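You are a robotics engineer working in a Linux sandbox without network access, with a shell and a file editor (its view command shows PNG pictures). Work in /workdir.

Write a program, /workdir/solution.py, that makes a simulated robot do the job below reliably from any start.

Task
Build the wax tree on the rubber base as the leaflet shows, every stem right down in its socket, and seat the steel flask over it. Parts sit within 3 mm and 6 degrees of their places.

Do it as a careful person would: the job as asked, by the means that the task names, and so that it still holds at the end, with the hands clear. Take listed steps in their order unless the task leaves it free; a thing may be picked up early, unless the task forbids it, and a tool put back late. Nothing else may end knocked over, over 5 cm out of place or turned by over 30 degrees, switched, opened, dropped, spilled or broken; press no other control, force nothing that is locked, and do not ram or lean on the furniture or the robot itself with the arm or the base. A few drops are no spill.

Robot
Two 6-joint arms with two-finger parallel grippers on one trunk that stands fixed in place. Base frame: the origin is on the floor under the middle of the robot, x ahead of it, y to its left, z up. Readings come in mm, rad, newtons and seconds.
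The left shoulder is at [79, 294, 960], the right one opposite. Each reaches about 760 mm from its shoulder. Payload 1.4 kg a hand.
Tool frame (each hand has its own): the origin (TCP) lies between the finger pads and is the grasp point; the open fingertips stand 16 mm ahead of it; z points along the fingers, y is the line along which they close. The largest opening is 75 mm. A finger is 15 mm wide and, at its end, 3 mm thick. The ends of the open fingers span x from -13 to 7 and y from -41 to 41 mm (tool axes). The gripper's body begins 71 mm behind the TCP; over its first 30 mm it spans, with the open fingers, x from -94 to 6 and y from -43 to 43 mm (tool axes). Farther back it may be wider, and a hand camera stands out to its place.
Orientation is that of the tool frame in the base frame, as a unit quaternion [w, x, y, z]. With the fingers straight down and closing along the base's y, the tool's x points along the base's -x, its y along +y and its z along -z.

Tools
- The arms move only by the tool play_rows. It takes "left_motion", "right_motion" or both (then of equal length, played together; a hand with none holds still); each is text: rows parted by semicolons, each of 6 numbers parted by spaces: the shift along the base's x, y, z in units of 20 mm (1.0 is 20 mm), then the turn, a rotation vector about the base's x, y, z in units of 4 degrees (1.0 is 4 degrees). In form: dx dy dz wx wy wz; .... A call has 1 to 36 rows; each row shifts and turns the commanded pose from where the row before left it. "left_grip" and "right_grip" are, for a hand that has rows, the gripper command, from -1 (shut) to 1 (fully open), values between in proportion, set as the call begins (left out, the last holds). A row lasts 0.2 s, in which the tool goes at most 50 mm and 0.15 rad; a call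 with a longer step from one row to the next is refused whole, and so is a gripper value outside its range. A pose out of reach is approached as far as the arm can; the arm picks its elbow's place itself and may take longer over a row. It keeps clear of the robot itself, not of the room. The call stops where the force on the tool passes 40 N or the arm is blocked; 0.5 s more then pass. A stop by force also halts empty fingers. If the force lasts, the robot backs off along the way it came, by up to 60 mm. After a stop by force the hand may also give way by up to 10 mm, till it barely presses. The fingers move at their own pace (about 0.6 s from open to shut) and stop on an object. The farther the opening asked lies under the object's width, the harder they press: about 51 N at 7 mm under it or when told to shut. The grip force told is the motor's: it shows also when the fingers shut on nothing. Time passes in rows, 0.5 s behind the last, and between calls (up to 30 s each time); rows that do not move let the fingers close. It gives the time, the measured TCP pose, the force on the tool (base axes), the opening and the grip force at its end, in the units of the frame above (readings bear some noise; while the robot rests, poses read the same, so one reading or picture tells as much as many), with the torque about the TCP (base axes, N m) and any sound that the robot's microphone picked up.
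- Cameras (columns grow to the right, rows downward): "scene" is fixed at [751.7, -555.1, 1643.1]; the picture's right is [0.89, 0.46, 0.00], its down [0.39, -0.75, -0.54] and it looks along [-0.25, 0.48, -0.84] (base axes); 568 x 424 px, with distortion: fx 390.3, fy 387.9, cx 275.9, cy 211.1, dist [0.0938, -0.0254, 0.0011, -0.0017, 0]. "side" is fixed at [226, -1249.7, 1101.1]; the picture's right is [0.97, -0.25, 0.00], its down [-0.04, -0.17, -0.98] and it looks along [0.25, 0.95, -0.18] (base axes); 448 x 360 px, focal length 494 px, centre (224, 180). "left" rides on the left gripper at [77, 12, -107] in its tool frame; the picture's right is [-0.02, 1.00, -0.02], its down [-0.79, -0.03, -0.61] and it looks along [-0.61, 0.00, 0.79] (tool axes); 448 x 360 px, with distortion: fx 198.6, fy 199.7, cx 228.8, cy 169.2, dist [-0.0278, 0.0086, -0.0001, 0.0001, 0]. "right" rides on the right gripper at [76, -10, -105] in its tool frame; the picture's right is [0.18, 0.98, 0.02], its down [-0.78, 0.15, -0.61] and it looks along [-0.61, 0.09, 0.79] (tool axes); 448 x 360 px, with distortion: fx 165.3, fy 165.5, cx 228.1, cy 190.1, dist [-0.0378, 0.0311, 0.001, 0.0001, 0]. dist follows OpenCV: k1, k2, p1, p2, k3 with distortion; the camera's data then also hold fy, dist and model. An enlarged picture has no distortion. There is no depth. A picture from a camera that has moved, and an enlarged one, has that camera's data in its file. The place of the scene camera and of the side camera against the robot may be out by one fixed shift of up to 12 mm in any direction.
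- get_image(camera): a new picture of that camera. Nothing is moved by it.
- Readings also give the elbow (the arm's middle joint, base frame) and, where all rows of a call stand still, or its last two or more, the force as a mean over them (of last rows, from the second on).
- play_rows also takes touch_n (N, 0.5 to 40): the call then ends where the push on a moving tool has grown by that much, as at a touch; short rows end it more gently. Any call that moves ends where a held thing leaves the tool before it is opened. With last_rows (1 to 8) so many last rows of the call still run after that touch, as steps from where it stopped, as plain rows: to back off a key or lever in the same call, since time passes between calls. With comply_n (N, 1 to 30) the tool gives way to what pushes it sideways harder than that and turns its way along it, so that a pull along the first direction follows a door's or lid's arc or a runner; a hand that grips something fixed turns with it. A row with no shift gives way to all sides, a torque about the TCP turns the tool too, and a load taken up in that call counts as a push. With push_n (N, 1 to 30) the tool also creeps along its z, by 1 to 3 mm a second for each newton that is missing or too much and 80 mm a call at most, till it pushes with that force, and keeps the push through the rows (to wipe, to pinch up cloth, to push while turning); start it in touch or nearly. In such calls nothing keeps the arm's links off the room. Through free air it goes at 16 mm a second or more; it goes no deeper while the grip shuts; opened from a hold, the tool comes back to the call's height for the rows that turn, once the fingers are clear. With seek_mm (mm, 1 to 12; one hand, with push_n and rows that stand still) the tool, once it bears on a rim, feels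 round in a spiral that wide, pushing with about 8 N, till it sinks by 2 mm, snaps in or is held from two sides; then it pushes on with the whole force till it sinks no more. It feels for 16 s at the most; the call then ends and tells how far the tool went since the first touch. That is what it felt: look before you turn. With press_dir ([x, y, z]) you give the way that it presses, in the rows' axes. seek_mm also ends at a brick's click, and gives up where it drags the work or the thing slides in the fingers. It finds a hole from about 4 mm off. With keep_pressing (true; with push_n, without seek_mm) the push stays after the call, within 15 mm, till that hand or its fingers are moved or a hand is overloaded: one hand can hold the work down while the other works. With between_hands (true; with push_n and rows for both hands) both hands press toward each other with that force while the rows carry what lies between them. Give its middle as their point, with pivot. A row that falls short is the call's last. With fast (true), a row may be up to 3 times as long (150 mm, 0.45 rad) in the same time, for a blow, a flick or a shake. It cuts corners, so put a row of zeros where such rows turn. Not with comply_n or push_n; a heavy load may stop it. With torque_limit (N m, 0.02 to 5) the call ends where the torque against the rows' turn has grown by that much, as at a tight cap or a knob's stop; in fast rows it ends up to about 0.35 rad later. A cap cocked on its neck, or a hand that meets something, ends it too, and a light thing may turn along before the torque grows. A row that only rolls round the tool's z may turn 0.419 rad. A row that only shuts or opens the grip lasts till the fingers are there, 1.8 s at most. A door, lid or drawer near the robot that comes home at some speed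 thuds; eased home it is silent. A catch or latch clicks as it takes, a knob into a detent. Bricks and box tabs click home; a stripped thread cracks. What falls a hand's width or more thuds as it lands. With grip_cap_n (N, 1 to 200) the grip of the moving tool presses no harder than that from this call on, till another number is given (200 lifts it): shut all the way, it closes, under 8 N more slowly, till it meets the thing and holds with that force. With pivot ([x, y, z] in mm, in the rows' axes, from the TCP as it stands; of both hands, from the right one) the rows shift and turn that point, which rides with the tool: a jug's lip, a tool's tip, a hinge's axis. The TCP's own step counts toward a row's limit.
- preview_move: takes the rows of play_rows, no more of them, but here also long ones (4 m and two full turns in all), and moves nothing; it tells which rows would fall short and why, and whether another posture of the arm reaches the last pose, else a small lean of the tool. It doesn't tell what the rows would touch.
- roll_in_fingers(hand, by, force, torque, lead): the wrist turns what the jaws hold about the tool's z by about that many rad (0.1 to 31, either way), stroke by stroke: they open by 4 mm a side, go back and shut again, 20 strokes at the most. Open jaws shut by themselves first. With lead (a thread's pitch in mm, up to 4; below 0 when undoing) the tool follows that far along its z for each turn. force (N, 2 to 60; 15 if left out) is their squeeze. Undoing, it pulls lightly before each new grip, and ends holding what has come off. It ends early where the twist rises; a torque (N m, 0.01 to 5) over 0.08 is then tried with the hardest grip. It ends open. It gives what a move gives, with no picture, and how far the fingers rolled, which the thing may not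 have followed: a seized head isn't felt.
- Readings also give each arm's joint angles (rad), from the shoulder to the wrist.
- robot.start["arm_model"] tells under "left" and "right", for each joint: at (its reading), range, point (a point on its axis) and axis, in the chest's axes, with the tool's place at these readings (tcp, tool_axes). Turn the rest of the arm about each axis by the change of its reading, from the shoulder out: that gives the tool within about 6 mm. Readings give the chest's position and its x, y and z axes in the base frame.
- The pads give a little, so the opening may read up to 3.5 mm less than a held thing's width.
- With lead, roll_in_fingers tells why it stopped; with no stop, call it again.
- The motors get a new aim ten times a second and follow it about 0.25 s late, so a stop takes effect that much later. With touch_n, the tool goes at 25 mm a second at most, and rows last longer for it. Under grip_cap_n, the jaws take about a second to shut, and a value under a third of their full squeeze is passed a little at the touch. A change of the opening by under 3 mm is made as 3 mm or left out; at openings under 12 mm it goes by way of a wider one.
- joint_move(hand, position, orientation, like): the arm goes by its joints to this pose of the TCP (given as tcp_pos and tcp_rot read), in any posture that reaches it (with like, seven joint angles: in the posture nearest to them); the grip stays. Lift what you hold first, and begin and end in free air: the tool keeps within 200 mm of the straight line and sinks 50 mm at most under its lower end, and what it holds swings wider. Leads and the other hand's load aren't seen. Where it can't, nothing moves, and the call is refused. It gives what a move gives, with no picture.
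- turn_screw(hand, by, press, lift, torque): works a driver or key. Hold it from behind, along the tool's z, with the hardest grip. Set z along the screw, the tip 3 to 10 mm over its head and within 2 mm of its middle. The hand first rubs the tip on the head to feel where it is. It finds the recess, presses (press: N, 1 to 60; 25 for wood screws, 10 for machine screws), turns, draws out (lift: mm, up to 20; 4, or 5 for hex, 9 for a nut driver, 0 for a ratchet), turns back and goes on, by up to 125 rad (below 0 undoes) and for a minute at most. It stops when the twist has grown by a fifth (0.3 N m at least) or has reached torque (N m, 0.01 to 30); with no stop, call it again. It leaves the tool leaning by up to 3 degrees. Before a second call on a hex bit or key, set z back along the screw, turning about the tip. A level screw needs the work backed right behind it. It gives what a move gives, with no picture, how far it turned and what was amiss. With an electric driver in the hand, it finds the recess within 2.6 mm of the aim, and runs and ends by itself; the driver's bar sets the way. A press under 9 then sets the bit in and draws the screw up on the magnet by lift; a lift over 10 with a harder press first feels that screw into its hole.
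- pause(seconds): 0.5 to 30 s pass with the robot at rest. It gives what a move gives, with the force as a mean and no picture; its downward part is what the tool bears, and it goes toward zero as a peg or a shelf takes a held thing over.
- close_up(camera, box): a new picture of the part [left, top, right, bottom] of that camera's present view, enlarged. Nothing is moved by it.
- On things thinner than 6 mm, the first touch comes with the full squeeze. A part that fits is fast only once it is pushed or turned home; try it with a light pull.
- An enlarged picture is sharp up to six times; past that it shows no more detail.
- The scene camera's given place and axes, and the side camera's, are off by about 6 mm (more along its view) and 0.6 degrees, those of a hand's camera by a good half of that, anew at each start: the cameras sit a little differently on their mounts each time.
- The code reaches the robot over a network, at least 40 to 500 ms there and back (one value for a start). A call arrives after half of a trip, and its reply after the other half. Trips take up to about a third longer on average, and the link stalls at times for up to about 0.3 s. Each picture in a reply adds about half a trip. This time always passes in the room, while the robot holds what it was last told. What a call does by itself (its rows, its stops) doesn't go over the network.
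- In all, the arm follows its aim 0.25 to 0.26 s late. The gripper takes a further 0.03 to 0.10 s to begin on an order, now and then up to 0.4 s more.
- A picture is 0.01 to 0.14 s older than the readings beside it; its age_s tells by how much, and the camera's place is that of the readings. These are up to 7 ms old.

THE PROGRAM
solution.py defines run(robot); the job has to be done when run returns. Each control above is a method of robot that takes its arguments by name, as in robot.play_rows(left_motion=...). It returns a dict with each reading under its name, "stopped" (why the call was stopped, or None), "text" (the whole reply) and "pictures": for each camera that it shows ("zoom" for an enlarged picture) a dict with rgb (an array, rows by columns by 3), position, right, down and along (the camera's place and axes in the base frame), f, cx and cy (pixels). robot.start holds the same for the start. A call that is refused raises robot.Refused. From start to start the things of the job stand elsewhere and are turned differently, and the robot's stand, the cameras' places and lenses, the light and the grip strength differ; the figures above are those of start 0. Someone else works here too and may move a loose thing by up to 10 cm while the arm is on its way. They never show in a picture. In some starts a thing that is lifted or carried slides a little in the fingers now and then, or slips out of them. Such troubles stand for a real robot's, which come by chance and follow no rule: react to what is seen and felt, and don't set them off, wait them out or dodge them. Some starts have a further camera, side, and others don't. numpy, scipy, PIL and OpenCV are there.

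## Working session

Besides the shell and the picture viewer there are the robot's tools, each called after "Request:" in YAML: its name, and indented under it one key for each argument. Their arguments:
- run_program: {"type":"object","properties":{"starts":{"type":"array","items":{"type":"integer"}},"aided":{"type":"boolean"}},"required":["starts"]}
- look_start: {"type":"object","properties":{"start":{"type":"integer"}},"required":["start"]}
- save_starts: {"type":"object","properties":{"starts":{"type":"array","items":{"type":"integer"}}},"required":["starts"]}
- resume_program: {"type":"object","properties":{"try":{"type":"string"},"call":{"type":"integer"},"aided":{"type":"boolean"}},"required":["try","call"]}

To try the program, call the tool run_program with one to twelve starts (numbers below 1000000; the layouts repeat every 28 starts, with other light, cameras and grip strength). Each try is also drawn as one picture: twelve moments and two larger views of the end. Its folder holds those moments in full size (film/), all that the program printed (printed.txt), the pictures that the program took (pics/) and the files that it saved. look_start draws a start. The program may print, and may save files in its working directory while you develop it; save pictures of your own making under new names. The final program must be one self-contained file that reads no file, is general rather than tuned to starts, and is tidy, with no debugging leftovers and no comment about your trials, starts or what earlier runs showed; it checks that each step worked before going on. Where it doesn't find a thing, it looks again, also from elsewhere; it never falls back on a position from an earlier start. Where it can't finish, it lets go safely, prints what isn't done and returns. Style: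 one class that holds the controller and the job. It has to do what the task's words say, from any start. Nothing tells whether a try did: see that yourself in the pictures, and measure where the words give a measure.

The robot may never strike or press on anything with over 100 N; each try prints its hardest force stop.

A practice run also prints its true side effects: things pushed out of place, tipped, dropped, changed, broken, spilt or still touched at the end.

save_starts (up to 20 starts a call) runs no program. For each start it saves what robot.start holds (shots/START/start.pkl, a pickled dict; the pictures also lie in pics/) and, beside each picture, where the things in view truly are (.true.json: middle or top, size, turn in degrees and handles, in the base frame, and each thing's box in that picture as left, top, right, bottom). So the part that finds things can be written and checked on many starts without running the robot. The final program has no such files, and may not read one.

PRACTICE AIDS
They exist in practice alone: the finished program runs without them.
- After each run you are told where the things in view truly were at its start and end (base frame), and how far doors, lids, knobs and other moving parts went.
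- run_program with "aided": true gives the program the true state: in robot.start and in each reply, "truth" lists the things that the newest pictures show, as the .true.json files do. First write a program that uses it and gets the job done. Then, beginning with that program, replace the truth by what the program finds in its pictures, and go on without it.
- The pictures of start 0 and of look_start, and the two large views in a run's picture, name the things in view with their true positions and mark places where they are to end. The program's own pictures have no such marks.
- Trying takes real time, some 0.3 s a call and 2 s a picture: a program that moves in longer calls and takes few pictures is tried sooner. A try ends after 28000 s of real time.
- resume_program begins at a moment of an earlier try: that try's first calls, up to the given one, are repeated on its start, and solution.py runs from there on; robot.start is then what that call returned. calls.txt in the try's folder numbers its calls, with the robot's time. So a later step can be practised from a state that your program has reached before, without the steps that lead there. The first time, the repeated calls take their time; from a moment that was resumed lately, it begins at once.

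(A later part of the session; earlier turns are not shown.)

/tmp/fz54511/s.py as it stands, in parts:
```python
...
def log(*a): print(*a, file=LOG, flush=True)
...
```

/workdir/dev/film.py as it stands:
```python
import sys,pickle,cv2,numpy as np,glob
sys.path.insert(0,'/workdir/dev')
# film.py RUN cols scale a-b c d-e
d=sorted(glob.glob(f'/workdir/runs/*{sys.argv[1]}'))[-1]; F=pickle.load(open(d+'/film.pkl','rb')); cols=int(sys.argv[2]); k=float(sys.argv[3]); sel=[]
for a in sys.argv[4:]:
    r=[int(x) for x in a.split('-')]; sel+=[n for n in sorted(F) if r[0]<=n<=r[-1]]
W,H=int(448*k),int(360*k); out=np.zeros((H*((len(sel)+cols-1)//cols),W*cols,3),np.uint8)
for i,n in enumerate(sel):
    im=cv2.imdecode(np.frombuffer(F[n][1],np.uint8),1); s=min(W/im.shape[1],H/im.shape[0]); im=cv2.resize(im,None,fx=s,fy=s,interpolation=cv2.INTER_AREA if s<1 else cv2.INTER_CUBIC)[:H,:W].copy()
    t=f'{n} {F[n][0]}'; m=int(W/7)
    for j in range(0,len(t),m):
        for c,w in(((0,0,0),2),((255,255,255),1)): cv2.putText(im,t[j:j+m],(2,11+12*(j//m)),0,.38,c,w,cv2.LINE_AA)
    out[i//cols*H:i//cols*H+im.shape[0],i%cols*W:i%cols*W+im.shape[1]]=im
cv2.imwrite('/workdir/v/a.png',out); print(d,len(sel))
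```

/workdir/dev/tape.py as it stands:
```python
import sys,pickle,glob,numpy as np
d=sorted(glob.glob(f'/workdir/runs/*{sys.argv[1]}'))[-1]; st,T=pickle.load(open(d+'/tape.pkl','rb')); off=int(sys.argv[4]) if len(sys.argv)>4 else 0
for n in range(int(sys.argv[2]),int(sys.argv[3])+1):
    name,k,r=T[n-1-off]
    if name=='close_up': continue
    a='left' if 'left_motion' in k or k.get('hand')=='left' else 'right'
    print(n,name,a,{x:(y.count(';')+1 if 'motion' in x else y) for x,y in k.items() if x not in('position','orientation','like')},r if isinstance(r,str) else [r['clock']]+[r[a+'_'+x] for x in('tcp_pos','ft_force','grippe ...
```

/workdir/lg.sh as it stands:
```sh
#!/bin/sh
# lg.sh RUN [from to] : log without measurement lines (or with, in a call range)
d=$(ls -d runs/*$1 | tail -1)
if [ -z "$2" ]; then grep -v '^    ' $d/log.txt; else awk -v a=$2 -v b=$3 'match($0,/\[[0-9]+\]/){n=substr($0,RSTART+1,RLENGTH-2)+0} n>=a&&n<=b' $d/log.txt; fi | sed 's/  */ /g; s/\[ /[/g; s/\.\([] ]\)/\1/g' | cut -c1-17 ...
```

```bash
cd /workdir; cat src/d_arm.py
```

```text
# ---------------------------------------------------------------- the arms
# Joints are counted here as: heading, three pitches (down is positive), swing, roll; all 0 with the arm stretched ahead.

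AXES = np.array([Z, Y, Y, Y, Z, X])
JOINT_OFFSET = np.array([0.012, 0.015, 0.015, 0.03, 0.03, 0.05])  # how far the joints may be from their readings
JOINT_DRIFT = np.array([0.002, 0.006, 0.006, 0.006, 0.006, 0.006])  # how much that changes over a radian of travel
JOINT_PLAY = np.array([0.003, 0.0015, 0.0015, 0.004, 0.005, 0.006])  # how much of it is new after each move
BALL = mesh(lathe([(0.5, -0.9), (1, -0.35), (1, 0.35), (0.5, 0.9)], 7))
PALM = np.array([(-94, -43, -101), (6, 43, -71)])
PALM_SHAPE = mesh(cuboid(*PALM))
PALM_STUDS = studs(PALM_SHAPE, 22)
FINGER_STUDS = np.vstack([points[(points[:, 2] > low) & (points[:, 2] <= high)] for points, low, high in
                          ((studs(fingers(20), 5), -2, 17), (studs(fingers(20), 10), -30, -2), (studs(fingers(20), 20), -72, -30))])
FINE_STUDS = studs(fingers(20), 3)[studs(fingers(20), 3)[:, 2] > -35]
GRAZE = np.interp(np.r_[FINGER_STUDS[:, 2], PALM_STUDS[:, 2]], (-40, 5), (0, 4))  # fingertips may come nearer to the bench
TRAVEL_PACE = 32.0
STANDOFF = 35.0
OPEN_TO_LEAVE = 13.0
PASSING_COST = 7.0  # of passing a part from hand to hand
RELAY_COST = 38.0  # of setting it down and fetching it anew
RUN_UP = np.array([0.012, 0.014, 0.014, 0.02, 0.02, 0.02])  # travel after which a joint has forgotten how it stood
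DETOURS = np.random.default_rng(0).normal(0, RUN_UP, (3000, 6))


def describe_arm(name, start):
    """An arm's link lengths, joint limits and bulk, from the robot's own data."""
    model, moving = start["arm_model"][name], [0, 1, 3, 4, 5, 6]
    chest = start["chest position"][2] * Z
    points, axes = np.array(model["point"])[moving] + chest, unit(np.array(model["axis"])[moving])
    tool = pose(Rotation.from_matrix(np.transpose(model["tool_axes"])).as_matrix(), model["tcp"] + chest)
    wrist = points[5] + axes[5] * (axes[5] @ (points[4] - points[5]))
    foot = np.r_[points[0, :2], points[1, 2]]
    arm = Record(name=name, foot=foot, wrist=apply(inverse(tool), wrist),
                 lengths=np.linalg.norm(np.diff([foot, *points[1:4], wrist], axis=0), axis=1))
    arm.flange = turn(90 * DEG * Y) @ shift(-arm.wrist)
    q = joints(arm, tool)
    sign = np.sign(np.einsum("kij,kj,ki->k", links(arm, q)[:6, :3, :3], AXES, axes))
    arm.limits = arm.ends = np.sort(q + sign * (np.array(model["range"]).T - model["at"])[:, moving], axis=0)
    arm.ends[0, 2] = max(arm.ends[0, 2], 0.03)
    arm.mount = inverse(tool_pose(start, name)) @ camera_pose(start["pictures"][name])
    camera = apply(arm.mount, -14 * Z)
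    balls = ([(1, x * X, 45) for x in np.linspace(0, arm.lengths[1], 6)]
             + [(2, k * arm.lengths[2] * X + (1 - k) * 55 * Z, 36) for k in np.linspace(0, 1, 8)]
             + [(3, arm.lengths[3] * k * X + z * Z, 36) for k, z in ((0.5, 0), (1, 0), (1, 50))]
             + [(6, np.array([-44, 0, -125]), 33), (6, camera, 18)]
             + [(6, camera * [k, k, 1], 10) for k in (0, 0.2, 0.4, 0.6, 0.8)])
    arm.ball_links, arm.ball_points, arm.ball_radii = map(np.array, zip(*balls))
    return arm


def tool_pose(reply, name):
    return pose(Rotation.from_quat(np.roll(reply[f"{name}_tcp_rot"], -1)).as_matrix(), reply[f"{name}_tcp_pos"])


def camera_pose(picture):
    axes = np.transpose([picture["right"], picture["down"], picture["along"]])
    return pose(Rotation.from_matrix(axes).as_matrix(), picture["position"])


def links(arm, q):
    """The frames of the six joints and of the tool, for one posture or for many."""
    T, frames = np.eye(4), []
    for k, offset in enumerate([arm.foot, *np.outer(arm.lengths, X), 0 * X]):
        K, angle = np.pad(skew(AXES[k]), (0, 1)), q[..., k, None, None]
        T = T @ (shift(offset) + np.sin(angle) * K + (1 - np.cos(angle)) * (K @ K))
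        frames.append(T)
    return np.stack(frames + [T @ arm.flange], axis=-3)


def tool_at(arm, q):
    return links(arm, q)[..., 6, :, :]


def tool_motion(arm, q):
    """How the tool is nudged by each joint."""
    frames = links(arm, q)
    frames = inverse(frames[6]) @ frames[:6]
    axes = np.einsum("kij,kj->ki", frames[:, :3, :3], AXES)
    return np.c_[np.cross(frames[:, :3, 3], axes), axes].T


def bend(arm, out, up, pitch):
    """The three pitch joints that bring the fourth joint so far out and up from the shoulder."""
    upper, lower = arm.lengths[1:3]
    cosine = (out ** 2 + up ** 2 - upper ** 2 - lower ** 2) / (2 * upper * lower)
    elbow = np.arccos(np.clip(cosine, -1, 1)) - np.maximum(cosine - 1, 0)
    shoulder = np.arctan2(-up, out) - np.arctan2(lower * np.sin(elbow), upper + lower * np.cos(elbow))
    return shoulder, elbow, pitch - shoulder - elbow


def joints(arm, T):
    """The posture for one tool pose or for many. Out of reach, it lies outside the joints' limits."""
    x, y, z = np.moveaxis(T[..., :3, :3] @ arm.wrist + T[..., :3, 3] - arm.foot, -1, 0)
    heading = np.arctan2(y, x)
    c, s = np.cos(heading)[..., None], np.sin(heading)[..., None]
    ahead, aside, above = c * T[..., 0, :3] + s * T[..., 1, :3], c * T[..., 1, :3] - s * T[..., 0, :3], T[..., 2, :3]
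    pitch = np.arctan2(-above[..., 2], ahead[..., 2])
    top = np.sin(pitch)[..., None] * ahead + np.cos(pitch)[..., None] * above
    pitches = bend(arm, np.hypot(x, y) - arm.lengths[0] - arm.lengths[3] * np.cos(pitch), z + arm.lengths[3] * np.sin(pitch), pitch)
    return np.stack([heading, *pitches, np.arcsin(np.clip(aside[..., 2], -1, 1)), np.arctan2(top[..., 1], -top[..., 0])], axis=-1)


def leeway(arm, q):
    """How far (rad) a posture keeps from the joints' limits, from a stretched elbow and from a folded wrist."""
    return np.minimum(q - arm.limits[0] - [0, 0, 0.12, 0, 0.25, 0], arm.limits[1] - q - [0, 0, 0.3, 0, 0.25, 0]).min(-1)


def overreach(arm, q):
    """How far (rad) the worst of some postures lies beyond the joints' limits."""
    return np.maximum(arm.limits[0] - q, q - arm.limits[1]).max()


def bulk(arm, q, narrow, wide):
    """The room that an arm takes in each of several postures while its fingers move between two openings."""
    frames = links(arm, np.atleast_2d(q))
    carriers = frames[:, arm.ball_links]
    balls = np.einsum("nkij,kj->nki", carriers[..., :3, :3], arm.ball_points) + carriers[..., :3, 3]
    narrow, wide = (np.broadcast_to(width, len(frames))[:, None] for width in (narrow, wide))
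    return Record(T=frames[:, 6], balls=balls, radii=arm.ball_radii, narrow=narrow, wide=wide)


def hand_studs(body):
    """Points on the fingers and the palm."""
    side = np.r_[np.sign(FINGER_STUDS[:, 1]), np.zeros(len(PALM_STUDS))]
    return apply(body.T, np.vstack([FINGER_STUDS, PALM_STUDS]) + (side * (body.wide / 2 - 10))[..., None] * Y)


def box_distance(dx, dy, dz):
    outside = np.sqrt(np.maximum(dx, 0) ** 2 + np.maximum(dy, 0) ** 2 + np.maximum(dz, 0) ** 2)
    return outside + np.minimum(np.maximum(np.maximum(dx, dy), dz), 0)


def hand_distance(body, points, which=slice(None)):
    """Distance of each point from the fingers and the palm, for each posture."""
    x, y, z = np.moveaxis(apply(inverse(body.T[which]), points), -1, 0)
    y, least, thickness = np.abs(y), np.interp(z, FINGER[:, 0], FINGER[:, 1]), np.interp(z, FINGER[:, 0], FINGER[:, 2])
    finger = box_distance(np.maximum(0.77 * (least - x), x - 7),
                          np.maximum(body.narrow[which] / 2 - y, y - body.wide[which] / 2 - thickness), np.maximum(z - 16, -71 - z))
    return np.minimum(finger, box_distance(*[np.maximum(low - v, v - high) for v, low, high in zip((x, y, z), *PALM)]))


def open_hand(T, width, opening):
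    """Hands at poses T whose fingers move between a width and that much more."""
    return Record(T=T, narrow=np.reshape(width, (-1, 1)), wide=np.reshape(width + opening, (-1, 1)))


@functools.lru_cache
def own_costs(kind):
    """What each grip costs by itself. It is no good if more of the hand than its pads touches the part."""
    grips = kind.grips
    room = hand_distance(open_hand(grips.T, grips.width + 9, grips.opening - 9), studs(kind.shape, kind.shape.radius / 12)).min(1)
    return grips.cost + np.where(room > 1.2, 3 / np.clip(room, 1, 3), np.inf)


def fingertips(place, yaw, pitch, roll):
    """The pose of a hand whose shut fingertips are at a place."""
    return shift(place) @ turn(yaw * DEG * Z) @ turn(pitch * DEG * Y) @ turn(roll * DEG * X) @ turn(90 * DEG * Y) @ shift([-2.5, 0, -16])


def touches(tools, costs, hover, press):
    return table([Record(T=T, width=0.0, opening=0.0, cost=cost, rough=True, hover=hover, press=press) for T, cost in zip(tools, costs)])


@functools.cache
def hooks(kind):
    """Ways to lay shut fingertips on a lying ring so as to draw it over the bench; best on its far wall, where they can't tip it up."""
    ways = list(itertools.product(range(0, 360, 10), ((13.5, 0), (10.5, 3), (0, 20), (-8, 22)), ((28, 85), (35, 85), (35, 60), (45, 30)), (1, -1)))
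    tools = np.array([turn(yaw * DEG * Z) @ fingertips([far, 0, 10], 0, pitch, side * roll) for yaw, (far, _), (pitch, roll), side in ways])
    for _ in range(5):
        tools[:, 2, 3] -= hand_distance(open_hand(tools, 0, 0), apply(turn(90 * DEG * X), studs(kind.shape, 1.5))).min(1)
    return touches(turn(-90 * DEG * X) @ tools, [way[1][1] for way in ways], hover=9, press=3)


# Ways to set shut fingertips before one side of a ring that stands in the rack, so as to swivel it on its stem.
PRODS = touches([fingertips([x, -9, 0], *angles) for x in (-10, 10) for angles in itertools.product((60, 90, 120), (25, 40, 55, 75), range(-90, 91, 45))],
                itertools.repeat(0), hover=0, press=0)


def passing_costs(giver, kind, held, width, opening):
    """What it costs the other hand, for each twin of each grip, to take over a part that a hand holds like this."""
    tools = (held @ kind.twins[:, None] @ kind.grips.T).reshape(-1, 4, 4)
    cost = np.resize(np.where(kind.grips.hover > 0, np.inf, own_costs(kind)), len(tools))
    cost += np.interp(tools[:, 2, 2], (-0.85, -0.5, 0.5), (4, 0, 0), np.inf, np.inf)  # the wrists can't turn the hands to face each other
    points = [FINE_STUDS + np.sign(FINE_STUDS) * Y * (span / 2 - 10) for span in (width, width + opening)]
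    points = np.vstack(points + [hand_studs(open_hand(np.eye(4), width, 0))[0]])
    for back, stride, weight in ((0, 9, 0), (0, 1, 12), (12, 1, 4)):
        live = np.isfinite(cost)
        poses = tools[live] @ shift(-back * Z)
        taker = open_hand(poses, *[np.resize(span, len(live))[live] for span in (kind.grips.width, kind.grips.opening)])
        room = hand_distance(taker, points[::stride]).min(1)
        for body, owner in ((taker, giver), (open_hand(inverse(poses), width, opening), giver.other)):
            carried = owner.ball_links == 6
            room = np.minimum(room, (hand_distance(body, owner.ball_points[carried]) - owner.ball_radii[carried] - 6).min(1))
        cost[live] += np.where(room > 1, weight / np.clip(room, 1, 10), np.inf)
    return cost.reshape(len(kind.twins), -1)


@functools.cache
def passing_table(giver, kind, k):
    return passing_costs(giver, kind, inverse(kind.grips.T[k]), kind.grips.width[k], min(kind.grips.opening[k], OPEN_TO_LEAVE)).min(0)


def onward_costs(arm, kind, taking, fitting):
    """What it costs to seat a part from each grip of a hand, given both hands' fitting costs. Grips that are cheap to take may pass it on."""
    onward = fitting[arm].copy()
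    for k in np.argsort(taking)[:80 * (kind in TIERS)]:
        if taking[k] + PASSING_COST + 4 + fitting[arm.other].min() < (taking + onward).min():
            onward[k] = min(onward[k], PASSING_COST + (passing_table(arm, kind, k) + fitting[arm.other]).min())
    return onward


def arm_distance(body, points):
    """Distance of the arm's links and of its camera from the nearest of some points, for each posture."""
    return (KDTree(points).query(body.balls, distance_upper_bound=120)[0] - body.radii).min(1)


def arms_distance(body, rival):
    """Distance between an arm in each of its postures and the other arm in any of its postures."""
    guard = body.radii + np.where(np.arange(len(body.radii)) < 17, 38, 6)
    centres, radii = rival.balls.reshape(-1, 3), np.tile(guard, len(rival.balls))
    between_balls = np.linalg.norm(body.balls[:, :, None] - centres, axis=-1) - (body.radii + guard)[:, None] / 2
    from_hand = KDTree(hand_studs(rival).reshape(-1, 3)).query(body.balls, distance_upper_bound=150)[0] - guard
    return np.minimum((np.minimum(between_balls.min(1), hand_distance(body, centres)) - radii).min(1), from_hand.min(1))


def trunk_distance(body):
    """Distance of an arm's wrist and hand from the robot's trunk and from its own upper arm."""
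    centres = np.concatenate([body.balls[:, 14:], apply(body.T, [(0, 0, -15), (-44, 0, -75)])], axis=1)
    beam = np.hypot(np.maximum(centres[..., 0] - 165, 0), np.maximum(centres[..., 2] - 950, 0))
    own = (np.linalg.norm(centres[:, :, None] - body.balls[:, None, :8], axis=-1) - body.radii[:8]).min(2)
    return (np.minimum(np.minimum(beam, own), centres[..., 0] - 50) - np.r_[body.radii[14:], 45, 70]).min(1)


def lookouts(arm, random):
    """Many postures from which an arm's camera might watch, with the camera's pose in each."""
    heading, out, up, pitch, swing, roll = random.uniform([-1.4, 80, -130, -0.3, -1.2, -1.9], [1.4, 480, 330, 2.1, 1.2, 1.9], (16000, 6)).T
    q = np.stack([heading, *bend(arm, out, up, pitch), swing, roll], axis=-1)
    q = q[leeway(arm, q) > 0.12]
    q = q[trunk_distance(bulk(arm, q, 0, 75)) > 25]
    return Record(q=q, eye=tool_at(arm, q) @ arm.mount)


def raised(arm, q, height, drawn_in):
    """A posture with the tool lifted to at least some height and drawn toward the shoulder."""
    frames = links(arm, q)
    x, y, up = frames[3, :3, 3] - frames[1, :3, 3]
    up += max(height - frames[6, 2, 3], 0)
    longest = max(np.linalg.norm(frames[3, :3, 3] - frames[1, :3, 3]), 0.98 * arm.lengths[1:3].sum())
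    out = min(max(np.hypot(x, y) - drawn_in, min(np.hypot(x, y), 150)), np.sqrt(max(longest ** 2 - up ** 2, 0)))
    return np.clip(np.r_[q[0], bend(arm, out, up, q[1:4].sum()), q[4:]], arm.limits[0] + 0.08, arm.limits[1] - 0.08)


def run_up_for(arm, T, way):
    """Where the joints start from to come to T against way: each travels far enough to forget how it stood."""
    q = joints(arm, T)
    straight = joints(arm, shift(way) @ T) - q
    starts = np.sign(straight + DETOURS) * np.maximum(np.abs(straight + DETOURS), RUN_UP)
    return starts[np.linalg.norm((starts - straight) @ tool_motion(arm, q).T * [1, 1, 1, 70, 70, 70], axis=1).argmin()]


def eased_path(arm, stops, pace):
    """Postures, one a row, that lead through some stops and slow down at each. pace is in mm a row."""
    path = [stops[0]]
    for a, b in itertools.pairwise(stops):
        poses = tool_at(arm, np.linspace(a, b, 9))
        length = 8 * max(max(distance, 280 * angle) for distance, angle in map(gap, poses, poses[1:]))
        share = np.linspace(0, 1, int(np.ceil(1.5 * (length - 0.1) / pace)) + 1)[1:, None]
        path += list(a + (b - a) * share ** 2 * (3 - 2 * share))


def straight_path(arm, A, B, pace):
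    """Postures, one a row, that take the tool straight from A to B."""
    distance, angle = gap(A, B)
    rows = int(max(distance, 150 * angle) / pace) + 1
    return joints(arm, np.array([between(A, B, (row + 1) / rows) for row in range(rows)]))


# ---------------------------------------------------------------- the bench

BENCH_HEIGHT = 740.0  # where the search for the bench's top begins
HANDY_PLACE = 380 * X  # where both arms work with ease
EASY_REACH = 590.0
CELL = 5.0
LEVELS = np.r_[0, RACK_HEIGHT, 40:361:20]  # heights at which the room over the bench is charted
BENCH_GRID = np.stack(np.meshgrid(np.arange(100, 1000, CELL), np.arange(-750, 750, CELL), [0.0], indexing="ij"), axis=-1)[:, :, 0]


def cells(points):
    """Index into the bench's maps for each point."""
    index = np.rint((points[..., :2] - BENCH_GRID[0, 0, :2]) / CELL).astype(int)
    return tuple(np.moveaxis(np.clip(index, 0, np.array(BENCH_GRID.shape[:2]) - 1), -1, 0))


def beyond_front_edge(bare):
    """The cells between the robot and the bench: its edge is the straight line along which the bare top ends most often."""
    columns = np.flatnonzero(bare.any(0))
    front = bare.argmax(0)[columns]
    lines = front[:-25, None] + ((front[25:] - front[:-25]) / (columns[25:] - columns[:-25]))[:, None] * (np.arange(bare.shape[1]) - columns[:-25, None])
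    ahead = lines[:, columns] - front
    return np.arange(len(bare))[:, None] < lines[np.argmax((np.abs(ahead) < 2).sum(1) - (ahead > 3).sum(1))] + 3
```

```bash
cd /workdir; cat > dev/wstat.py <<'E'
import glob,re,collections,numpy as np
S=collections.defaultdict(list)
for f in sorted(glob.glob('runs/0[23][0-9]_*/log.txt')):
    if f<'runs/028': continue
    cur=None;kind=None
    for l in open(f):
        w=l.split()
        if l.startswith('PICK'):
            m=re.match(r'PICK (.*?) \[.*?\] (\w+) ([\d.]+)',l); kind=m[1]; cur=('pick',kind,float(m[3]))
        elif l.startswith('PASS'):
            m=re.match(r'PASS ([\d.]+) .*?\] ([\d.]+)',l); cur=('pass',kind,round(float(m[2]),1))
        elif l.startswith('  closed') and cur: S[cur].append((float(w[1]),f[5:16])); cur=None
for k in sorted(S):
    v=sorted(S[k]); a=np.array([x[0] for x in v]); print(k,len(a),np.percentile(a,[5,50,95]).round(1),v[:2],v[-3:])
E
python3 dev/wstat.py | sed "s/_start/:/g; s/'//g"; grep -c "SET signet\|SET wide\|SET soli\|SET hub" runs/03*/log.txt | grep -v ":0"
```

```text
runs/030_start32/log.txt:3
runs/030_start36/log.txt:2
runs/030_start37/log.txt:2
runs/030_start39/log.txt:1
runs/034_start46/log.txt:1
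runs/035_start44/log.txt:1
runs/035_start45/log.txt:1
runs/035_start48/log.txt:1
runs/035_start49/log.txt:1
runs/035_start51/log.txt:4
runs/035_start53/log.txt:2
runs/035_start54/log.txt:2
runs/035_start74/log.txt:1
runs/037_start51/log.txt:1
runs/037_start55/log.txt:1
runs/037_start74/log.txt:1Traceback (most recent call last):
  File "/workdir/dev/wstat.py", line 11, in <module>
    m=re.match(r'PASS ([\d.]+) .*?\] ([\d.]+)',l); cur=('pass',kind,round(float(m[2]),1))
                                                                                ~^^^
TypeError: 'NoneType' object is not subscriptable
```

```bash
cd /workdir; sed -i "s/cur=('pass',kind,round(float(m\[2\]),1))/cur=m and ('pass',kind,round(float(m[2]),1))/" dev/wstat.py; python3 dev/wstat.py | sed "s/_start/:/g; s/'//g"
```

```text
(pass, signet ring, 3.0) 1 [1.8 1.8 1.8] [(1.8, 037:44)] [(1.8, 037:44)]
(pass, signet ring, 6.1) 4 [5.5 5.6 5.7] [(5.5, 037:57), (5.6, 037:44)] [(5.6, 037:44), (5.7, 037:74), (5.7, 037:74)]
(pass, signet ring, 10.8) 127 [ 9.3  9.9 10.1] [(9.0, 029:8/), (9.0, 037:47)] [(10.2, 035:53), (10.3, 029:6/), (11.9, 037:44)]
(pass, wide band, 7.9) 5 [7.3 7.6 8. ] [(7.2, 030:29), (7.6, 035:45)] [(7.6, 035:45), (7.8, 037:74), (8.0, 035:45)]
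(pick, base, 5.5) 39 [5.1 5.7 6.2] [(4.8, 035:54), (5.0, 037:50)] [(6.2, 034:43), (6.2, 037:57), (6.3, 037:74)]
(pick, flask, 2.0) 9 [3.7 4.  4.2] [(3.6, 037:49), (3.8, 034:43)] [(4.1, 029:14), (4.1, 030:37), (4.2, 030:36)]
(pick, flask, 6.0) 1 [4.7 4.7 4.7] [(4.7, 035:50)] [(4.7, 035:50)]
(pick, hub, 16.1) 74 [15.5 15.7 15.9] [(15.4, 035:48), (15.5, 029:14)] [(15.9, 035:53), (15.9, 037:53), (16.0, 037:57)]
(pick, signet ring, 3.0) 147 [1.6 1.8 2. ] [(0.0, 035:48), (0.0, 035:51)] [(2.0, 037:51), (2.0, 037:57), (2.0, 037:57)]
(pick, signet ring, 4.4) 19 [2.6 3.4 4.1] [(2.0, 034:46), (2.7, 037:74)] [(3.9, 030:36), (3.9, 037:51), (6.2, 035:51)]
(pick, signet ring, 4.449999999999999) 4 [3.5 3.7 5.8] [(3.5, 028:6/), (3.6, 028:25)] [(3.6, 028:25), (3.8, 028:25), (6.2, 028:10)]
(pick, signet ring, 6.1) 1 [5.8 5.8 5.8] [(5.8, 034:43)] [(5.8, 034:43)]
(pick, signet ring, 10.8) 1 [9.4 9.4 9.4] [(9.4, 037:49)] [(9.4, 037:49)]
(pick, solitaire, 3.4) 1 [0. 0. 0.] [(0.0, 029:6/)] [(0.0, 029:6/)]
(pick, solitaire, 6.7) 49 [4.8 5.3 5.7] [(4.6, 037:55), (4.8, 029:14)] [(5.7, 029:6/), (5.7, 035:45), (5.7, 035:45)]
(pick, sprue, 9.9) 43 [9.1 9.4 9.5] [(9.1, 029:13), (9.1, 030:34)] [(9.5, 037:58), (9.6, 035:48), (9.6, 037:53)]
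(pick, wide band, 3.0) 12 [0.9 1.8 1.9] [(0.0, 037:74), (1.6, 035:44)] [(1.8, 035:53), (1.9, 035:45), (1.9, 035:45)]
(pick, wide band, 7.9) 107 [7.2 7.6 7.8] [(0.0, 030:41), (0.0, 030:41)] [(7.8, 037:74), (8.0, 035:45), (8.0, 035:45)]
```

```bash
cd /workdir; ./lg.sh 037_start53 | grep PICK | tail -1; python3 dev/film.py 037_start53 4 0.7 240-254
```

```text
PICK signet ring [478 -104 740] right 3.0 [0.9 0 -0.5 23.3 0 4.8] pitch 66
/workdir/runs/037_start53 8
```

View /workdir/v/a.png

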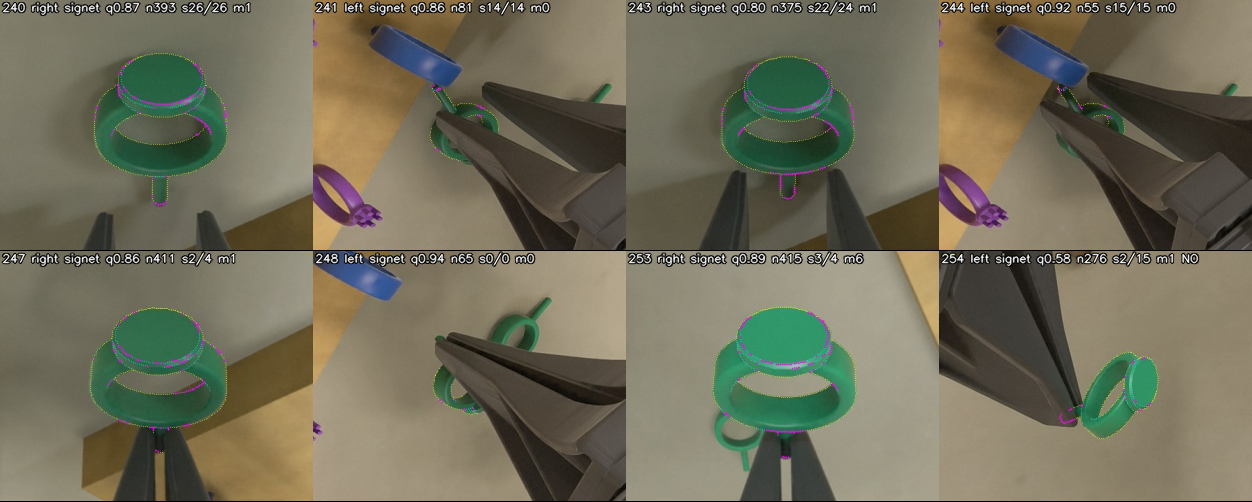

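```bash
cd /workdir; cat src/c_vision.py
```

```text
# ---------------------------------------------------------------- finding a shape's pose in a picture

GLARE = 0.25  # pixels by which a bright background eats into an outline


def lens_of(picture):
    return Record(f=picture["f"], centre=np.array([picture["cx"], picture["cy"]]) - 0.5,
                  size=np.array(picture["rgb"].shape[1::-1]))


def view_of(picture, camera, scale=1):
    view = lens_of(picture)
    view.f, view.centre, view.size = scale * view.f, scale * (view.centre + 0.5) - 0.5, scale * view.size
    view.image = cv2.GaussianBlur(cv2.resize(picture["rgb"], tuple(view.size)).astype(np.float32), (0, 0), 0.7)
    view.camera, view.tints, view.fields = camera, {}, {}
    view.rgb = cv2.resize(picture["rgb"], tuple(view.size))  # DEV
    return view


def tint(view, colour):
    """How much each pixel looks like a wax colour: above 0 where it does."""
    if colour not in view.tints:
        r, g, b = np.moveaxis(np.log(view.image + 12), 2, 0)
        view.tints[colour] = {"red": lambda: np.minimum(r - g - 0.3, r - g - 0.8 * np.abs(g - b - 0.03) - 0.24),
                              "green": lambda: np.minimum(g - r - 0.3, 2 * (g - b)),
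                              "blue": lambda: np.minimum(np.minimum(b - g - 0.12, b - r - 0.35), 2 * (g - r)),
                              "purple": lambda: np.minimum(b - g - 0.15, 2 * (r - g))}[colour]()
    return view.tints[colour]


def pixels(view, points):
    """Where points, given in the camera's frame, show in the picture."""
    return view.f * points[..., :2] / np.maximum(points[..., 2:], 1.0) + view.centre


def in_view(view, points, border=0.0):
    uv = pixels(view, points) / view.size
    return (points[..., 2] > 30) & ((uv > border) & (uv < 1 - border)).all(-1)


def shows_colour(view, colour, points):
    column, row = np.clip(np.rint(pixels(view, points)), 0, view.size - 1).astype(int).T
    return tint(view, colour)[row, column] > -0.05


def rays(view, uv):
    xy = (np.atleast_2d(uv) - view.centre) / view.f
    return np.c_[xy, np.ones(len(xy))]


def first_hits(triangles, directions):
    """For each ray from the origin, one over how far along it the first triangle is met; 0 for none."""
    planes = np.cross(np.roll(triangles, -1, 1), np.roll(triangles, -2, 1))
    volume = np.sum(planes[:, 0] * triangles[:, 0], axis=1)
    facing = volume < -1e-6
    a, b, c = np.moveaxis(planes[facing] / volume[facing, None, None], 1, 0).astype(np.float32) @ directions.T.astype(np.float32)
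    return np.where((a >= 0) & (b >= 0) & (c >= 0), a + b + c, 0).max(0, initial=0)


def nearness(triangles, directions):
    """For each ray of a camera the inverse depth of the first triangle that it meets, 0 for none."""
    ahead = triangles[..., 2].min(1) > 1
    flat = triangles[..., :2] / np.maximum(triangles[..., 2:], 1)
    beside = ((flat.min(1) > directions[:, :2].max(0)) | (flat.max(1) < directions[:, :2].min(0))).any(1)
    return first_hits(triangles[~(ahead & beside)], directions)


def visible_share(points, eyes, scenery):
    """For each of many eyes, the share of some points that the scenery does not hide."""
    triangles = np.vstack([apply(item.T, item.shape.points)[item.shape.faces] for item in scenery])
    return np.mean([first_hits(triangles - point, eyes - point) < 1 for point in points], axis=0)


def nearest_few(points, focus):
    return points[np.argsort(np.linalg.norm(points - focus, axis=1))[np.arange(9) ** 2]]


def occluders(scenery, eye, middle, radius, colour=None):
    """Triangles, in the frame of a camera at eye, of what shows near a ball; and whether they have this colour."""
    back = inverse(eye)
    centres = apply(back, [middle] + [item.middle for item in scenery])
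    cones = np.arcsin(np.minimum(np.array([radius] + [item.radius for item in scenery]) / np.linalg.norm(centres, axis=1), 1))
    near = np.arccos(np.clip(unit(centres) @ unit(centres[0]), -1, 1)) < cones + cones[0]
    return [(apply(back @ item.T, item.shape.points)[item.shape.faces], item.colour == colour)
            for item in itertools.compress(scenery, near[1:])]


def prop(shape, T, colour="", owner=None):
    """An item of scenery: something that may hide a thing."""
    return Record(shape=shape, T=T, colour=colour, owner=owner, middle=apply(T, shape.middle),
                  radius=shape.radius * np.linalg.norm(T[:3, 0]))


def contour(view, shape, T, others=(), creases=True, step=3.0):
    """Points along the visible edges of a shape at pose T in the camera's frame.

    others lists (triangles, has the same colour) of what else is in view. Points of the outline,
    where the colour ends, are told from those on inner edges; their normals point outwards.
    A face that is seen at a glancing angle mirrors the room, so its colour can't be counted on.
    """
    points = apply(T, shape.points)
    facing = -np.sum((shape.normals @ T[:3, :3].T) * unit(points[shape.faces[:, 0]]), axis=1)
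    left, right = facing[shape.edges[:, 2:]].T > 0
    mirrors = (facing > 0) & (facing < 0.4)
    glancing = mirrors[shape.edges[:, 2:]].any(1) & shape.sharp
    chosen = ((left != right) | (left & shape.sharp & (creases | glancing))) & (points[shape.edges[:, :2], 2].min(1) > 20)
    ends = np.where(left[chosen, None], shape.edges[chosen, :2], shape.edges[chosen, 1::-1])
    along = np.diff(pixels(view, points[ends]), axis=1)[:, 0]
    length = np.linalg.norm(along, axis=1)
    total = np.cumsum(length)
    marks = np.arange(step / 2, length.sum() - 1e-6, max(min(step, length.sum() / 120), 1.2, length.sum() / 900))
    index = np.searchsorted(total, marks)
    share = ((total[index] - marks) / length[index])[:, None]
    ends, glancing = ends[index], glancing[chosen][index]
    local = share * shape.points[ends[:, 0]] + (1 - share) * shape.points[ends[:, 1]]
    normal = unit(along[index][:, ::-1] * [-1, 1])
    seen = apply(T, local)
    uv = pixels(view, seen)
    keep = ((uv > 3) & (uv < view.size - 4)).all(1)
    outline = np.zeros(len(uv), bool)
    if keep.any():
        probes = rays(view, np.vstack([uv[keep] + k * normal[keep] for k in (0.3, 2.5, -2.5)]))
        limit = 1 / (seen[keep, 2] - 0.6)
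        own = nearness(points[shape.faces], probes[:2 * keep.sum()]).reshape(2, -1)
        visible, free = own[0] < limit, own[1] == 0
        for triangles, alike in others:
            near = nearness(triangles, probes).reshape(3, -1)
            visible &= near.max(0) < limit
            free &= (near[1] == 0) | (not alike)
        outline[keep] = free
        glancing[keep] |= free & (nearness(points[shape.faces[mirrors & (facing < 0.3)]], probes[2 * keep.sum():]) > 0)
        keep[keep] = visible & (free | creases | glancing[keep])
    return Record(local=local[keep], uv=uv[keep], normal=normal[keep], outline=outline[keep], glancing=glancing[keep],
                  ends=ends[keep], share=share[keep],  # DEV
                  )


def image_motion(view, T, local):
    """How the pixels of a shape's points move with a nudge of its pose: (points, 2, 6)."""
    seen = apply(T, local)
    lens = np.zeros((len(seen), 2, 3))
    lens[:, 0, 0] = lens[:, 1, 1] = 1
    lens[:, :, 2] = -seen[:, :2] / seen[:, 2:]
    sliding = (lens * (view.f / seen[:, 2, None, None])) @ T[:3, :3]
    return np.concatenate([sliding, np.cross(local[:, None], sliding)], axis=2)


def find_edges(view, colour, edge, reach):
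    """For each contour point: how far along its normal the picture has that edge, and whether it has one."""
    steps = np.arange(-reach - 3, reach + 3.1, 0.5)
    grid = (edge.uv[:, None] + steps[:, None] * edge.normal[:, None]).astype(np.float32)

    def sample(image):
        return cv2.remap(image, grid, None, cv2.INTER_CUBIC, borderMode=cv2.BORDER_REPLICATE)

    colours = sample(view.image)
    change = (colours[:, 7:-3] - colours[:, 3:-7]) / (colours[:, 5:-5].mean(2, keepdims=True) + 25)
    strength = np.linalg.norm(change, axis=2)
    worth = np.minimum(strength / 0.25, 1) * (strength > 0.05)
    if colour == "black":
        worth[edge.outline] *= (change[edge.outline].sum(2) > 0.2) * np.minimum(colours[edge.outline, 10:].mean(2) / 140, 1) ** 2
    elif colour != "steel":
        wax = sample(tint(view, colour))
        inside, outside = wax[:, :-10], wax[:, 10:]
        ends_here = (inside - outside > 0.06) & (outside < 0.05) & (inside + 0.6 * np.maximum(inside - outside - 0.1, 0) > -0.3)
        may_end = (outside < 0.05) & (np.maximum.accumulate(inside, axis=1) > outside + 0.03)
        worth[edge.outline] *= np.where(edge.glancing[:, None], may_end, ends_here * np.minimum(inside - outside, 0.4))[edge.outline]
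    before, here, after = strength[:, :-2], strength[:, 1:-1], strength[:, 2:]
    steps = steps[6:-6]
    worth = worth[:, 1:-1] * ((here >= before) & (here > after)) * np.exp(-0.5 * (steps / reach) ** 2)
    pick = np.arange(len(worth)), worth.argmax(1)
    curve = np.minimum(before[pick] - 2 * here[pick] + after[pick], -1e-6)
    return steps[pick[1]] + np.clip(0.25 * (before[pick] - after[pick]) / curve, -0.3, 0.3), worth[pick] > 0


def fit_pose(view, kind, guess, doubt, others=(), twist=np.zeros(6), first_reach=9):
    """Pulls a shape's edges onto those of the picture, starting from a guess with covariance doubt.

    The fit's proof is 1 if a ring's stem shows where it should, and -1 if only the rest of the ring does.
    """
    state = np.r_[twist, 0.0]  # the last entry is how much the lens fattens the outline
    prior = np.zeros((7, 7))
    prior[:6, :6], prior[6, 6] = doubt, 0.25 ** 2
    for reach in [reach for reach in (20, 14, 9, 5, 3, 2, 1.5) if reach <= first_reach]:
        T = nudge(guess, state[:6])
        edge = contour(view, kind.shape, T, [(triangles * T[2, 3] / guess[2, 3], alike) for triangles, alike in others], reach <= 3 or kind.colour == "steel")
        if len(edge.uv) < 15:
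            return None
        offset, found = find_edges(view, kind.colour, edge, reach)
        target = edge.uv + (offset + GLARE * edge.outline)[:, None] * edge.normal
        for width in (1.0, 0.6, 0.35, 0.3):
            T = nudge(guess, state[:6])
            slope = np.c_[np.einsum("ni,nij->nj", edge.normal, image_motion(view, T, edge.local)), edge.outline]
            miss = np.sum((target - pixels(view, apply(T, edge.local))) * edge.normal, 1) - state[6] * edge.outline
            weight = found / (1 + (miss / (width * reach)) ** 2) ** 2 / max(1.0, reach / 3) ** 2
            weight *= np.where(edge.outline, 1.0, 0.5)
            info = slope.T @ (weight[:, None] * slope)
            state = prior @ np.linalg.solve(np.eye(7) + info @ prior, slope.T @ (weight * miss) + info @ state)
    good = found & (np.abs(miss) < 1.0)
    judged = edge.outline if edge.outline.sum() >= 15 and kind.colour != "steel" else np.ones_like(good)
    tip = judged & (edge.local[:, 2] < kind.stem)  # the stem alone tells how a ring is turned
    stem = found[tip] | shows_colour(view, kind.colour, apply(T, edge.local[tip] * Z)) if tip.any() else found[tip]
    body, stem_share = np.sum(good & judged & ~tip) / max(np.sum(judged & ~tip), 1), (stem.sum() + 3) / (len(stem) + 3)
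    quality = min(good[judged].mean(), 0.3 + stem_share)
    proof = int(stem.sum() >= 6 and stem_share > 0.55) - int(len(stem) >= 12 and stem.mean() < 0.2 and body > 0.72)
    return Record(guess=guess, twist=state[:6], T=nudge(guess, state[:6]), support=good.sum(), quality=quality, proof=proof,
                  score=quality + good.mean() + 0.15 * proof,
                  stem=stem,  # DEV
                  edge=edge, target=target, good=good, weight=weight, miss=miss, slope=slope, bias=state[6],  # DEV
                  info=info[:6, :6] - np.outer(info[6, :6], info[6, :6]) / (info[6, 6] + 1 / prior[6, 6]))


def plain_area(view, rows, columns, hue_weight):
    """Mask of the area without edges in which most of some pixels lie."""
    smooth = cv2.GaussianBlur(view.image, (0, 0), 2)
    shade = np.dstack([np.log(smooth + 15), cv2.GaussianBlur(np.log(smooth + 80) @ np.float32([-hue_weight, hue_weight, 0]), (0, 0), 2.5)])
    slopes = np.hypot(cv2.Sobel(shade, cv2.CV_32F, 1, 0), cv2.Sobel(shade, cv2.CV_32F, 0, 1)) / 8
    ridges = slopes[..., 3] * (slopes[..., 3] > 0.7 * cv2.dilate(slopes[..., 3], np.ones((7, 7))))
    slope = np.maximum(np.linalg.norm(slopes[..., :3], axis=2), ridges)
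    areas = cv2.connectedComponents(cv2.erode((slope < 0.014).astype(np.uint8), np.ones((7, 7))), connectivity=4)[1]
    chosen = 1 + np.bincount(areas[rows, columns], minlength=2)[1:].argmax()
    return cv2.dilate((areas == chosen).astype(np.uint8), np.ones((13, 13)))


def edge_field(view, colour):
    """The direction of the picture's outlines at half size; for steel, as the doubled angle."""
    if colour not in view.fields:
        plain = colour in ("black", "steel")
        image = np.log(view.image.mean(2) + 20) * -4 if plain else np.clip(4 * tint(view, colour), -0.6, 0.6)
        image = cv2.GaussianBlur(cv2.resize(image, None, fx=0.5, fy=0.5, interpolation=cv2.INTER_AREA), (0, 0), 0.7)
        field = -(cv2.Sobel(image, cv2.CV_32F, 1, 0) + 1j * cv2.Sobel(image, cv2.CV_32F, 0, 1))
        if colour == "steel":
            field = field ** 2 / (np.abs(field) + 1e-6)
        field /= np.abs(field) + 0.7
        view.fields[colour] = cv2.GaussianBlur(np.dstack([field.real, field.imag]).astype(np.float32), (0, 0), 1.0)
    return view.fields[colour]


def slide_outline(view, kind, guess, doubt, others=()):
    """Slides a shape's outline over the picture; gives the best match and the nudge that explains it."""
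    edge = contour(view, kind.shape, guess, others, kind.colour == "steel", step=5.0)
    if len(edge.uv) < 10:
        return -1.0, np.zeros(6)
    motion = image_motion(view, guess, edge.local).mean(0)
    wander = motion @ doubt @ motion.T + 4 * np.eye(2)
    reach = int(min(2 * np.sqrt(wander.diagonal().max()), 130)) + 1
    direction = edge.normal @ [1, 1j]
    direction = direction ** 2 if kind.colour == "steel" else direction * edge.outline / max(edge.outline.mean(), 0.1)
    cell = (edge.uv / 2).astype(int)
    low, high = cell.min(0), cell.max(0) + 1
    template = np.zeros((*(high - low)[::-1], 2), np.float32)
    np.add.at(template, tuple((cell - low).T[::-1]), np.c_[direction.real, direction.imag] / len(cell))
    field = np.pad(edge_field(view, kind.colour), ((reach, reach + 1), (reach, reach + 1), (0, 0)))
    match = cv2.matchTemplate(field[low[1]:high[1] + 2 * reach, low[0]:high[0] + 2 * reach], template, cv2.TM_CCORR)
    moves = 2.0 * np.dstack(np.meshgrid(*[np.arange(-reach, reach + 1)] * 2)).reshape(-1, 2)
    match = match.ravel() - 0.008 * np.sum(moves @ np.linalg.inv(wander) * moves, axis=1)
    return match.max(), doubt @ motion.T @ np.linalg.solve(wander, moves[match.argmax()])


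def search_pose(view, kind, guesses, doubt, others=(), tries=3):
    """The best fit of a shape among several guesses at its pose, or None."""
    slid = sorted(((*slide_outline(view, kind, T, doubt, others), T) for T in guesses), key=lambda s: -s[0])
    fits = [fit_pose(view, kind, T, doubt, others, twist) for match, twist, T in slid[:tries] if match > 0.05]
    return max(filter(None, fits), key=lambda fit: fit.score, default=None)
```

```bash
cd /workdir; python3 dev/tape.py 037_start45 123 128 | cut -c1-200; grep -v "^ *$" runs/037_start45/printed.txt | tail -3 | cut -c1-300; cat dev/replay.py; echo; ./lg.sh 037_start50 440 480 | grep -v "^ \[" ; ./lg.sh 037_start57 470 512 | grep -v "^ \["; ./lg.sh 037_start48 215 266 | grep -v "^ \[" | head -20
```

```text
123 play_rows right {'right_motion': 5, 'right_grip': -1.0, 'grip_cap_n': 200} [138.5, [497.8, -111.9, 765.1], [0.5, 1.5, 3.7], 6.1, 50.9]
124 play_rows right {'right_motion': 10} [140.7, [495.9, -113.6, 795.3], [1.3, 0.1, -0.3], 0.0, 39.9]
125 joint_move right {'hand': 'right'} [141.5, [495.7, -112.8, 794.4], [-0.2, -0.3, -0.4], 0.0, 39.3]
126 play_rows left {'left_motion': 33} [148.8, [340.0, 512.1, 968.5], [1.9, 0.0, 0.4], 20.1, 0.1]
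127 play_rows left {'left_motion': 27} [155.7, [370.2, 82.7, 1014.8], [2.2, 0.6, -0.6], 20.1, 0.1]
128 play_rows right {'right_motion': 36} [164.0, [384.3, -412.1, 878.5], [0.3, 0.3, 1.6], 0.0, 39.1]
Not done (the right arm was stopped: stopped in row 9 (right hand): the held thing left the tool; the commanded pose is now the measured one). Not in place: flask, sprue, hub, hub, hub, signet ring, wide band, solitaire, signet ring, wide band, solitaire, signet ring, wide band, solitaire, signet ri
TypeError: can't multiply sequence by non-int of type 'numpy.bool'
seated 0 calls 137 time 233 wait 147
# replay.py RUN [ck,ck|all] [v]: runs the present src from checkpoints on the taped replies, till the calls differ
import sys,os,glob,pickle,cv2,re,numpy as np
sys.path.insert(0,'/workdir/dev'); from crop import picmap
D=sorted(glob.glob(f'/workdir/runs/*{sys.argv[1]}'))[-1]; out='/workdir/runs/r'+D.split('/')[-1][:3]+'_s'+D.split('start')[-1]+'r'; os.makedirs(out,exist_ok=True); os.chdir(out)
exec(compile(''.join(open(f).read() for f in sorted(glob.glob('/workdir/src/[a-y]_*.py'))+['/workdir/dev/debug.py']),'src','exec'))
ST,TAPE=pickle.load(open(D+'/tape.pkl','rb')); PICS=picmap(D); N=sorted(int(f[:-4]) for f in os.listdir(D+'/ck'))
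class Off(Exception): pass
class Player:
    start=ST; Refused=KeyError; n=0
    def __getattr__(s,name):
        def call(**k):
            if s.n>=len(TAPE): raise Off
            nm,kk,r=TAPE[s.n]
            if nm!=name or k.get('camera')!=kk.get('camera') or set(k)!=set(kk): raise Off
            s.n+=1
            if isinstance(r,str): raise Off
            if name=='close_up': r={'pictures':{'zoom':r['pictures']['zoom']|{'rgb':cv2.imread(PICS[s.n])[...,::-1].copy()}}}
            return r
        return call
b=Dbg(Player()); MAXFAIL=99
if len(sys.argv)>3: exec(open(sys.argv[3]).read())
for n in (N if sys.argv[2]=='all' else [max(k for k in N if k<=int(x)) for x in sys.argv[2].split(',')]):
    load_state(b,open(f'{D}/ck/{n}.pkl','rb').read()); b.robot.n=n; log(f'  ck [{n}]')
    try:
        if b.troubled: b.recover()
        b.next_step()
    except Off: log('TROUBLE off tape',b.robot.n)
    except RuntimeError as e: log(f'TROUBLE [{b.robot.n}]',e)
pickle.dump(b.film,open('film.pkl','wb')); print(out)

os.makedirs('ck',exist_ok=True); vars(b).pop('measure',0); open('ck/1.pkl','wb').write(dump_state(b)); pickle.dump((ST,),open('tape.pkl','wb'))

 fit [441] [-0.9 -1.2 10.6] [-0.3 -0.6 -0.3] F [1 -0 1] lag [0.2 -0.9 -1.6]
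 fit [444] [-0.7 -0 9.5] [0 -0.1 0.7] F [1 0 0] lag [0.5 -0.1 -0.5]
 fit [447] [-0.5 0.4 2.2] [-0.2 -0.4 2 ] F [0 -0 0] lag [0.8 0.1 -0.6]
 fit [450] [0.2 0.7 0.2] [0.5 -1.1 -0.4] F [1 -0 3] lag [-2.1 0.8 -1.7]
 fit [455] [-0.3 0.7 0.3] [0.3 5.9 -0.3] F [1 0 -1] lag [2.5 -0.4 2.7]
 ck [455]
costs [16] [16]
PICK signet ring [363 372 738] left 3.0 [0.8 -0.2 -0.5 22.9 -4.1 5 ] pitch 66
 turn 3.88 0 3.88 1.69
 dock [461] 0 [-6 -2.4 -35.7] [2 -0 0] F [0 -0 0]
 dock [464] 9.0 [-0.9 0.2 -0.2] [0 0 -0] F [1 1 2]
 dock [467] 0 [-0.8 -0.5 -1 ] [0 0 -1] F [-2 -0 4]
 closed 1.8 25.4
 in hand [-0.6 -0.8 -1.5 -8.4 -0.8 -9.9]
 ck [471]
 direct inf passing 19.3
PASS 15.0 6 [472 93 834] 10.8 [0.2 -0 -1 -4 -0 18 ]
TROUBLE [476] no clear way for the right arm
 ck [476]
ASIDE signet ring 1.6618297686781092
Traceback (most recent call last):
 File "solution.py", line 2388, in run
 try: main(b)
 ~~~~^^^
 File "solution.py", line 2396, in main
 try: b.build()
 ~~~~~~~^^
 File "solution.py", line 2262, in build
 self.recover()
 ~~~~~~~~~~~~^^
 File "solution.py", line 2216, in recover
 if arm.load and not self.find_in_hand(arm):
 ~~~~~~~~~~~~~~~~~^^^^^
 File "solution.py", line 1192, in find_in_hand
 axes = [Y] + arm.grip.rough * [X, Z, unit(X + Z), unit(X - Z)]
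 ~~~~~~~~~~~~~~~^~~~~~~~~~~~~~~~~~~~~~~~~~~~~~~~~~
TypeError: can't multiply sequence by non-int of type 'numpy.bool'

 in hand [-1.5 0.1 0.9 -0.1 -0.8 0.1]
 ck [473]
 direct inf passing 30.3
PASS 28.4 60 [322 113 976] 6.1 [-1 -0 0.2 3 -0 21 ]
 dock [481] 0 [1.7 -2.2 -34.1] [0 -0 1] F [-1 -1 1]
 dock [484] 0.0 [0.5 2.8 0.7] [-0 -0 0] F [-0 -1 1]
 dock [487] 0.0 [0.6 1.3 0.7] [-0 0 0] F [1 -1 1]
 closed 5.5 20.1
 in hand [1.4 0.4 0.6 0.2 1 0.2]
 ck [493]
 direct inf passing 15.6
PASS 14.3 36 [493 -107 979] 10.8 [-0 0 -1 -4 0 18]
 dock [502] 0 [2.1 -5.6 -34.4] [1 1 -0] F [1 -1 0]
 dock [505] 0.0 [-0.3 0.5 -10.3] [-0 1 -0] F [-3 4 -0]
 dock [508] 0.0 [-2.4 -0.8 -10.9] [-0 1 -0] F [-3 5 1]
 dock [511] 0.0 [-2.9 0 -10.6] [-0 1 0] F [-5 7 2]
TROUBLE [511] the left hand does not get round the signet ring
 ck [511]
ASIDE signet ring 1.5777787851238734
Traceback (most recent call last):
 File "solution.py", line 2388, in run
 try: main(b)
 ~~~~^^^
 File "solution.py", line 2396, in main
 try: b.build()
 ~~~~~~~^^
 File "solution.py", line 2262, in build
 self.recover()
 ~~~~~~~~~~~~^^
 File "solution.py", line 2216, in recover
 if arm.load and not self.find_in_hand(arm):
 ~~~~~~~~~~~~~~~~~^^^^^
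 File "solution.py", line 1192, in find_in_hand
 axes = [Y] + arm.grip.rough * [X, Z, unit(X + Z), unit(X - Z)]
 ~~~~~~~~~~~~~~~^~~~~~~~~~~~~~~~~~~~~~~~~~~~~~~~~~
TypeError: can't multiply sequence by non-int of type 'numpy.bool'

 fit [216] [-0.8 -0.2 16.9] [0.1 0.4 0.3] F [1 0 0] lag [1.3 -0.3 -0.2]
 fit [219] [0.3 -0 17.2] [-0.1 -0.1 0.3] F [0 -0 2] lag [0.7 0.3 -0.1]
 fit [222] [0.2 0.2 14.5] [-0.2 0.1 0.7] F [-0 -0 2] lag [-3.3 0.7 -0.8]
 fit [226] [0.1 -0.4 14.9] [-0.4 0.7 1.6] F [-1 -0 -0] lag [-3.7 0.1 0.6]
 fit [230] [-0.4 0.2 15.8] [-0.2 0.7 2.1] F [-0 1 -1] lag [-4.9 0.4 0.1]
 fit [234] [-0.1 -0 15.7] [-0.3 1.7 1.7] F [0 1 0] lag [-5.9 0.5 1 ]
 fit [238] [-0.7 1.4 17.4] [-0.1 0.1 0.9] F [0 0 0] lag [0.8 1.4 -0.8]
 fit [241] [-0.8 0.2 18.3] [-0.1 0.1 0.6] F [0 -0 0] lag [-0.1 0.4 -0.8]
 fit [244] [1 1.5 14.9] [0.2 -0.2 0.5] F [-1 -2 4] lag [-4 1 -0.1]
 fit [248] [0.6 -0.4 15.7] [-0.3 0.6 0.5] F [-1 0 2] lag [-3.4 0.2 0.5]
 fit [252] [-0.8 -2.7 14.7] [-0.3 0.8 -6 ] F [0 0 1] lag [-2.3 -1.2 0.1]
 fit [256] [3.2 0.7 16.9] [0.2 0.6 0.4] F [1 0 2] lag [0 -0 0.7]
 fit [259] [-2.5 -0.3 15.1] [-0.1 1.4 0 ] F [1 -0 7] lag [2.6 0.2 0.3]
 fit [262] [-3.6 0.4 14.3] [0.1 2.2 0.2] F [0 1 7] lag [3.4 0.4 0.6]
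 fit [265] [-4.4 0.4 12.2] [0.2 3.3 -0.2] F [2 0 12] lag [5.3 -0 2 ]
TROUBLE [265] the right arm does not reach that far
 ck [265]
ASIDE sprue 2.4923309901803066
Traceback (most recent call last):
 File "solution.py", line 2388, in run
```

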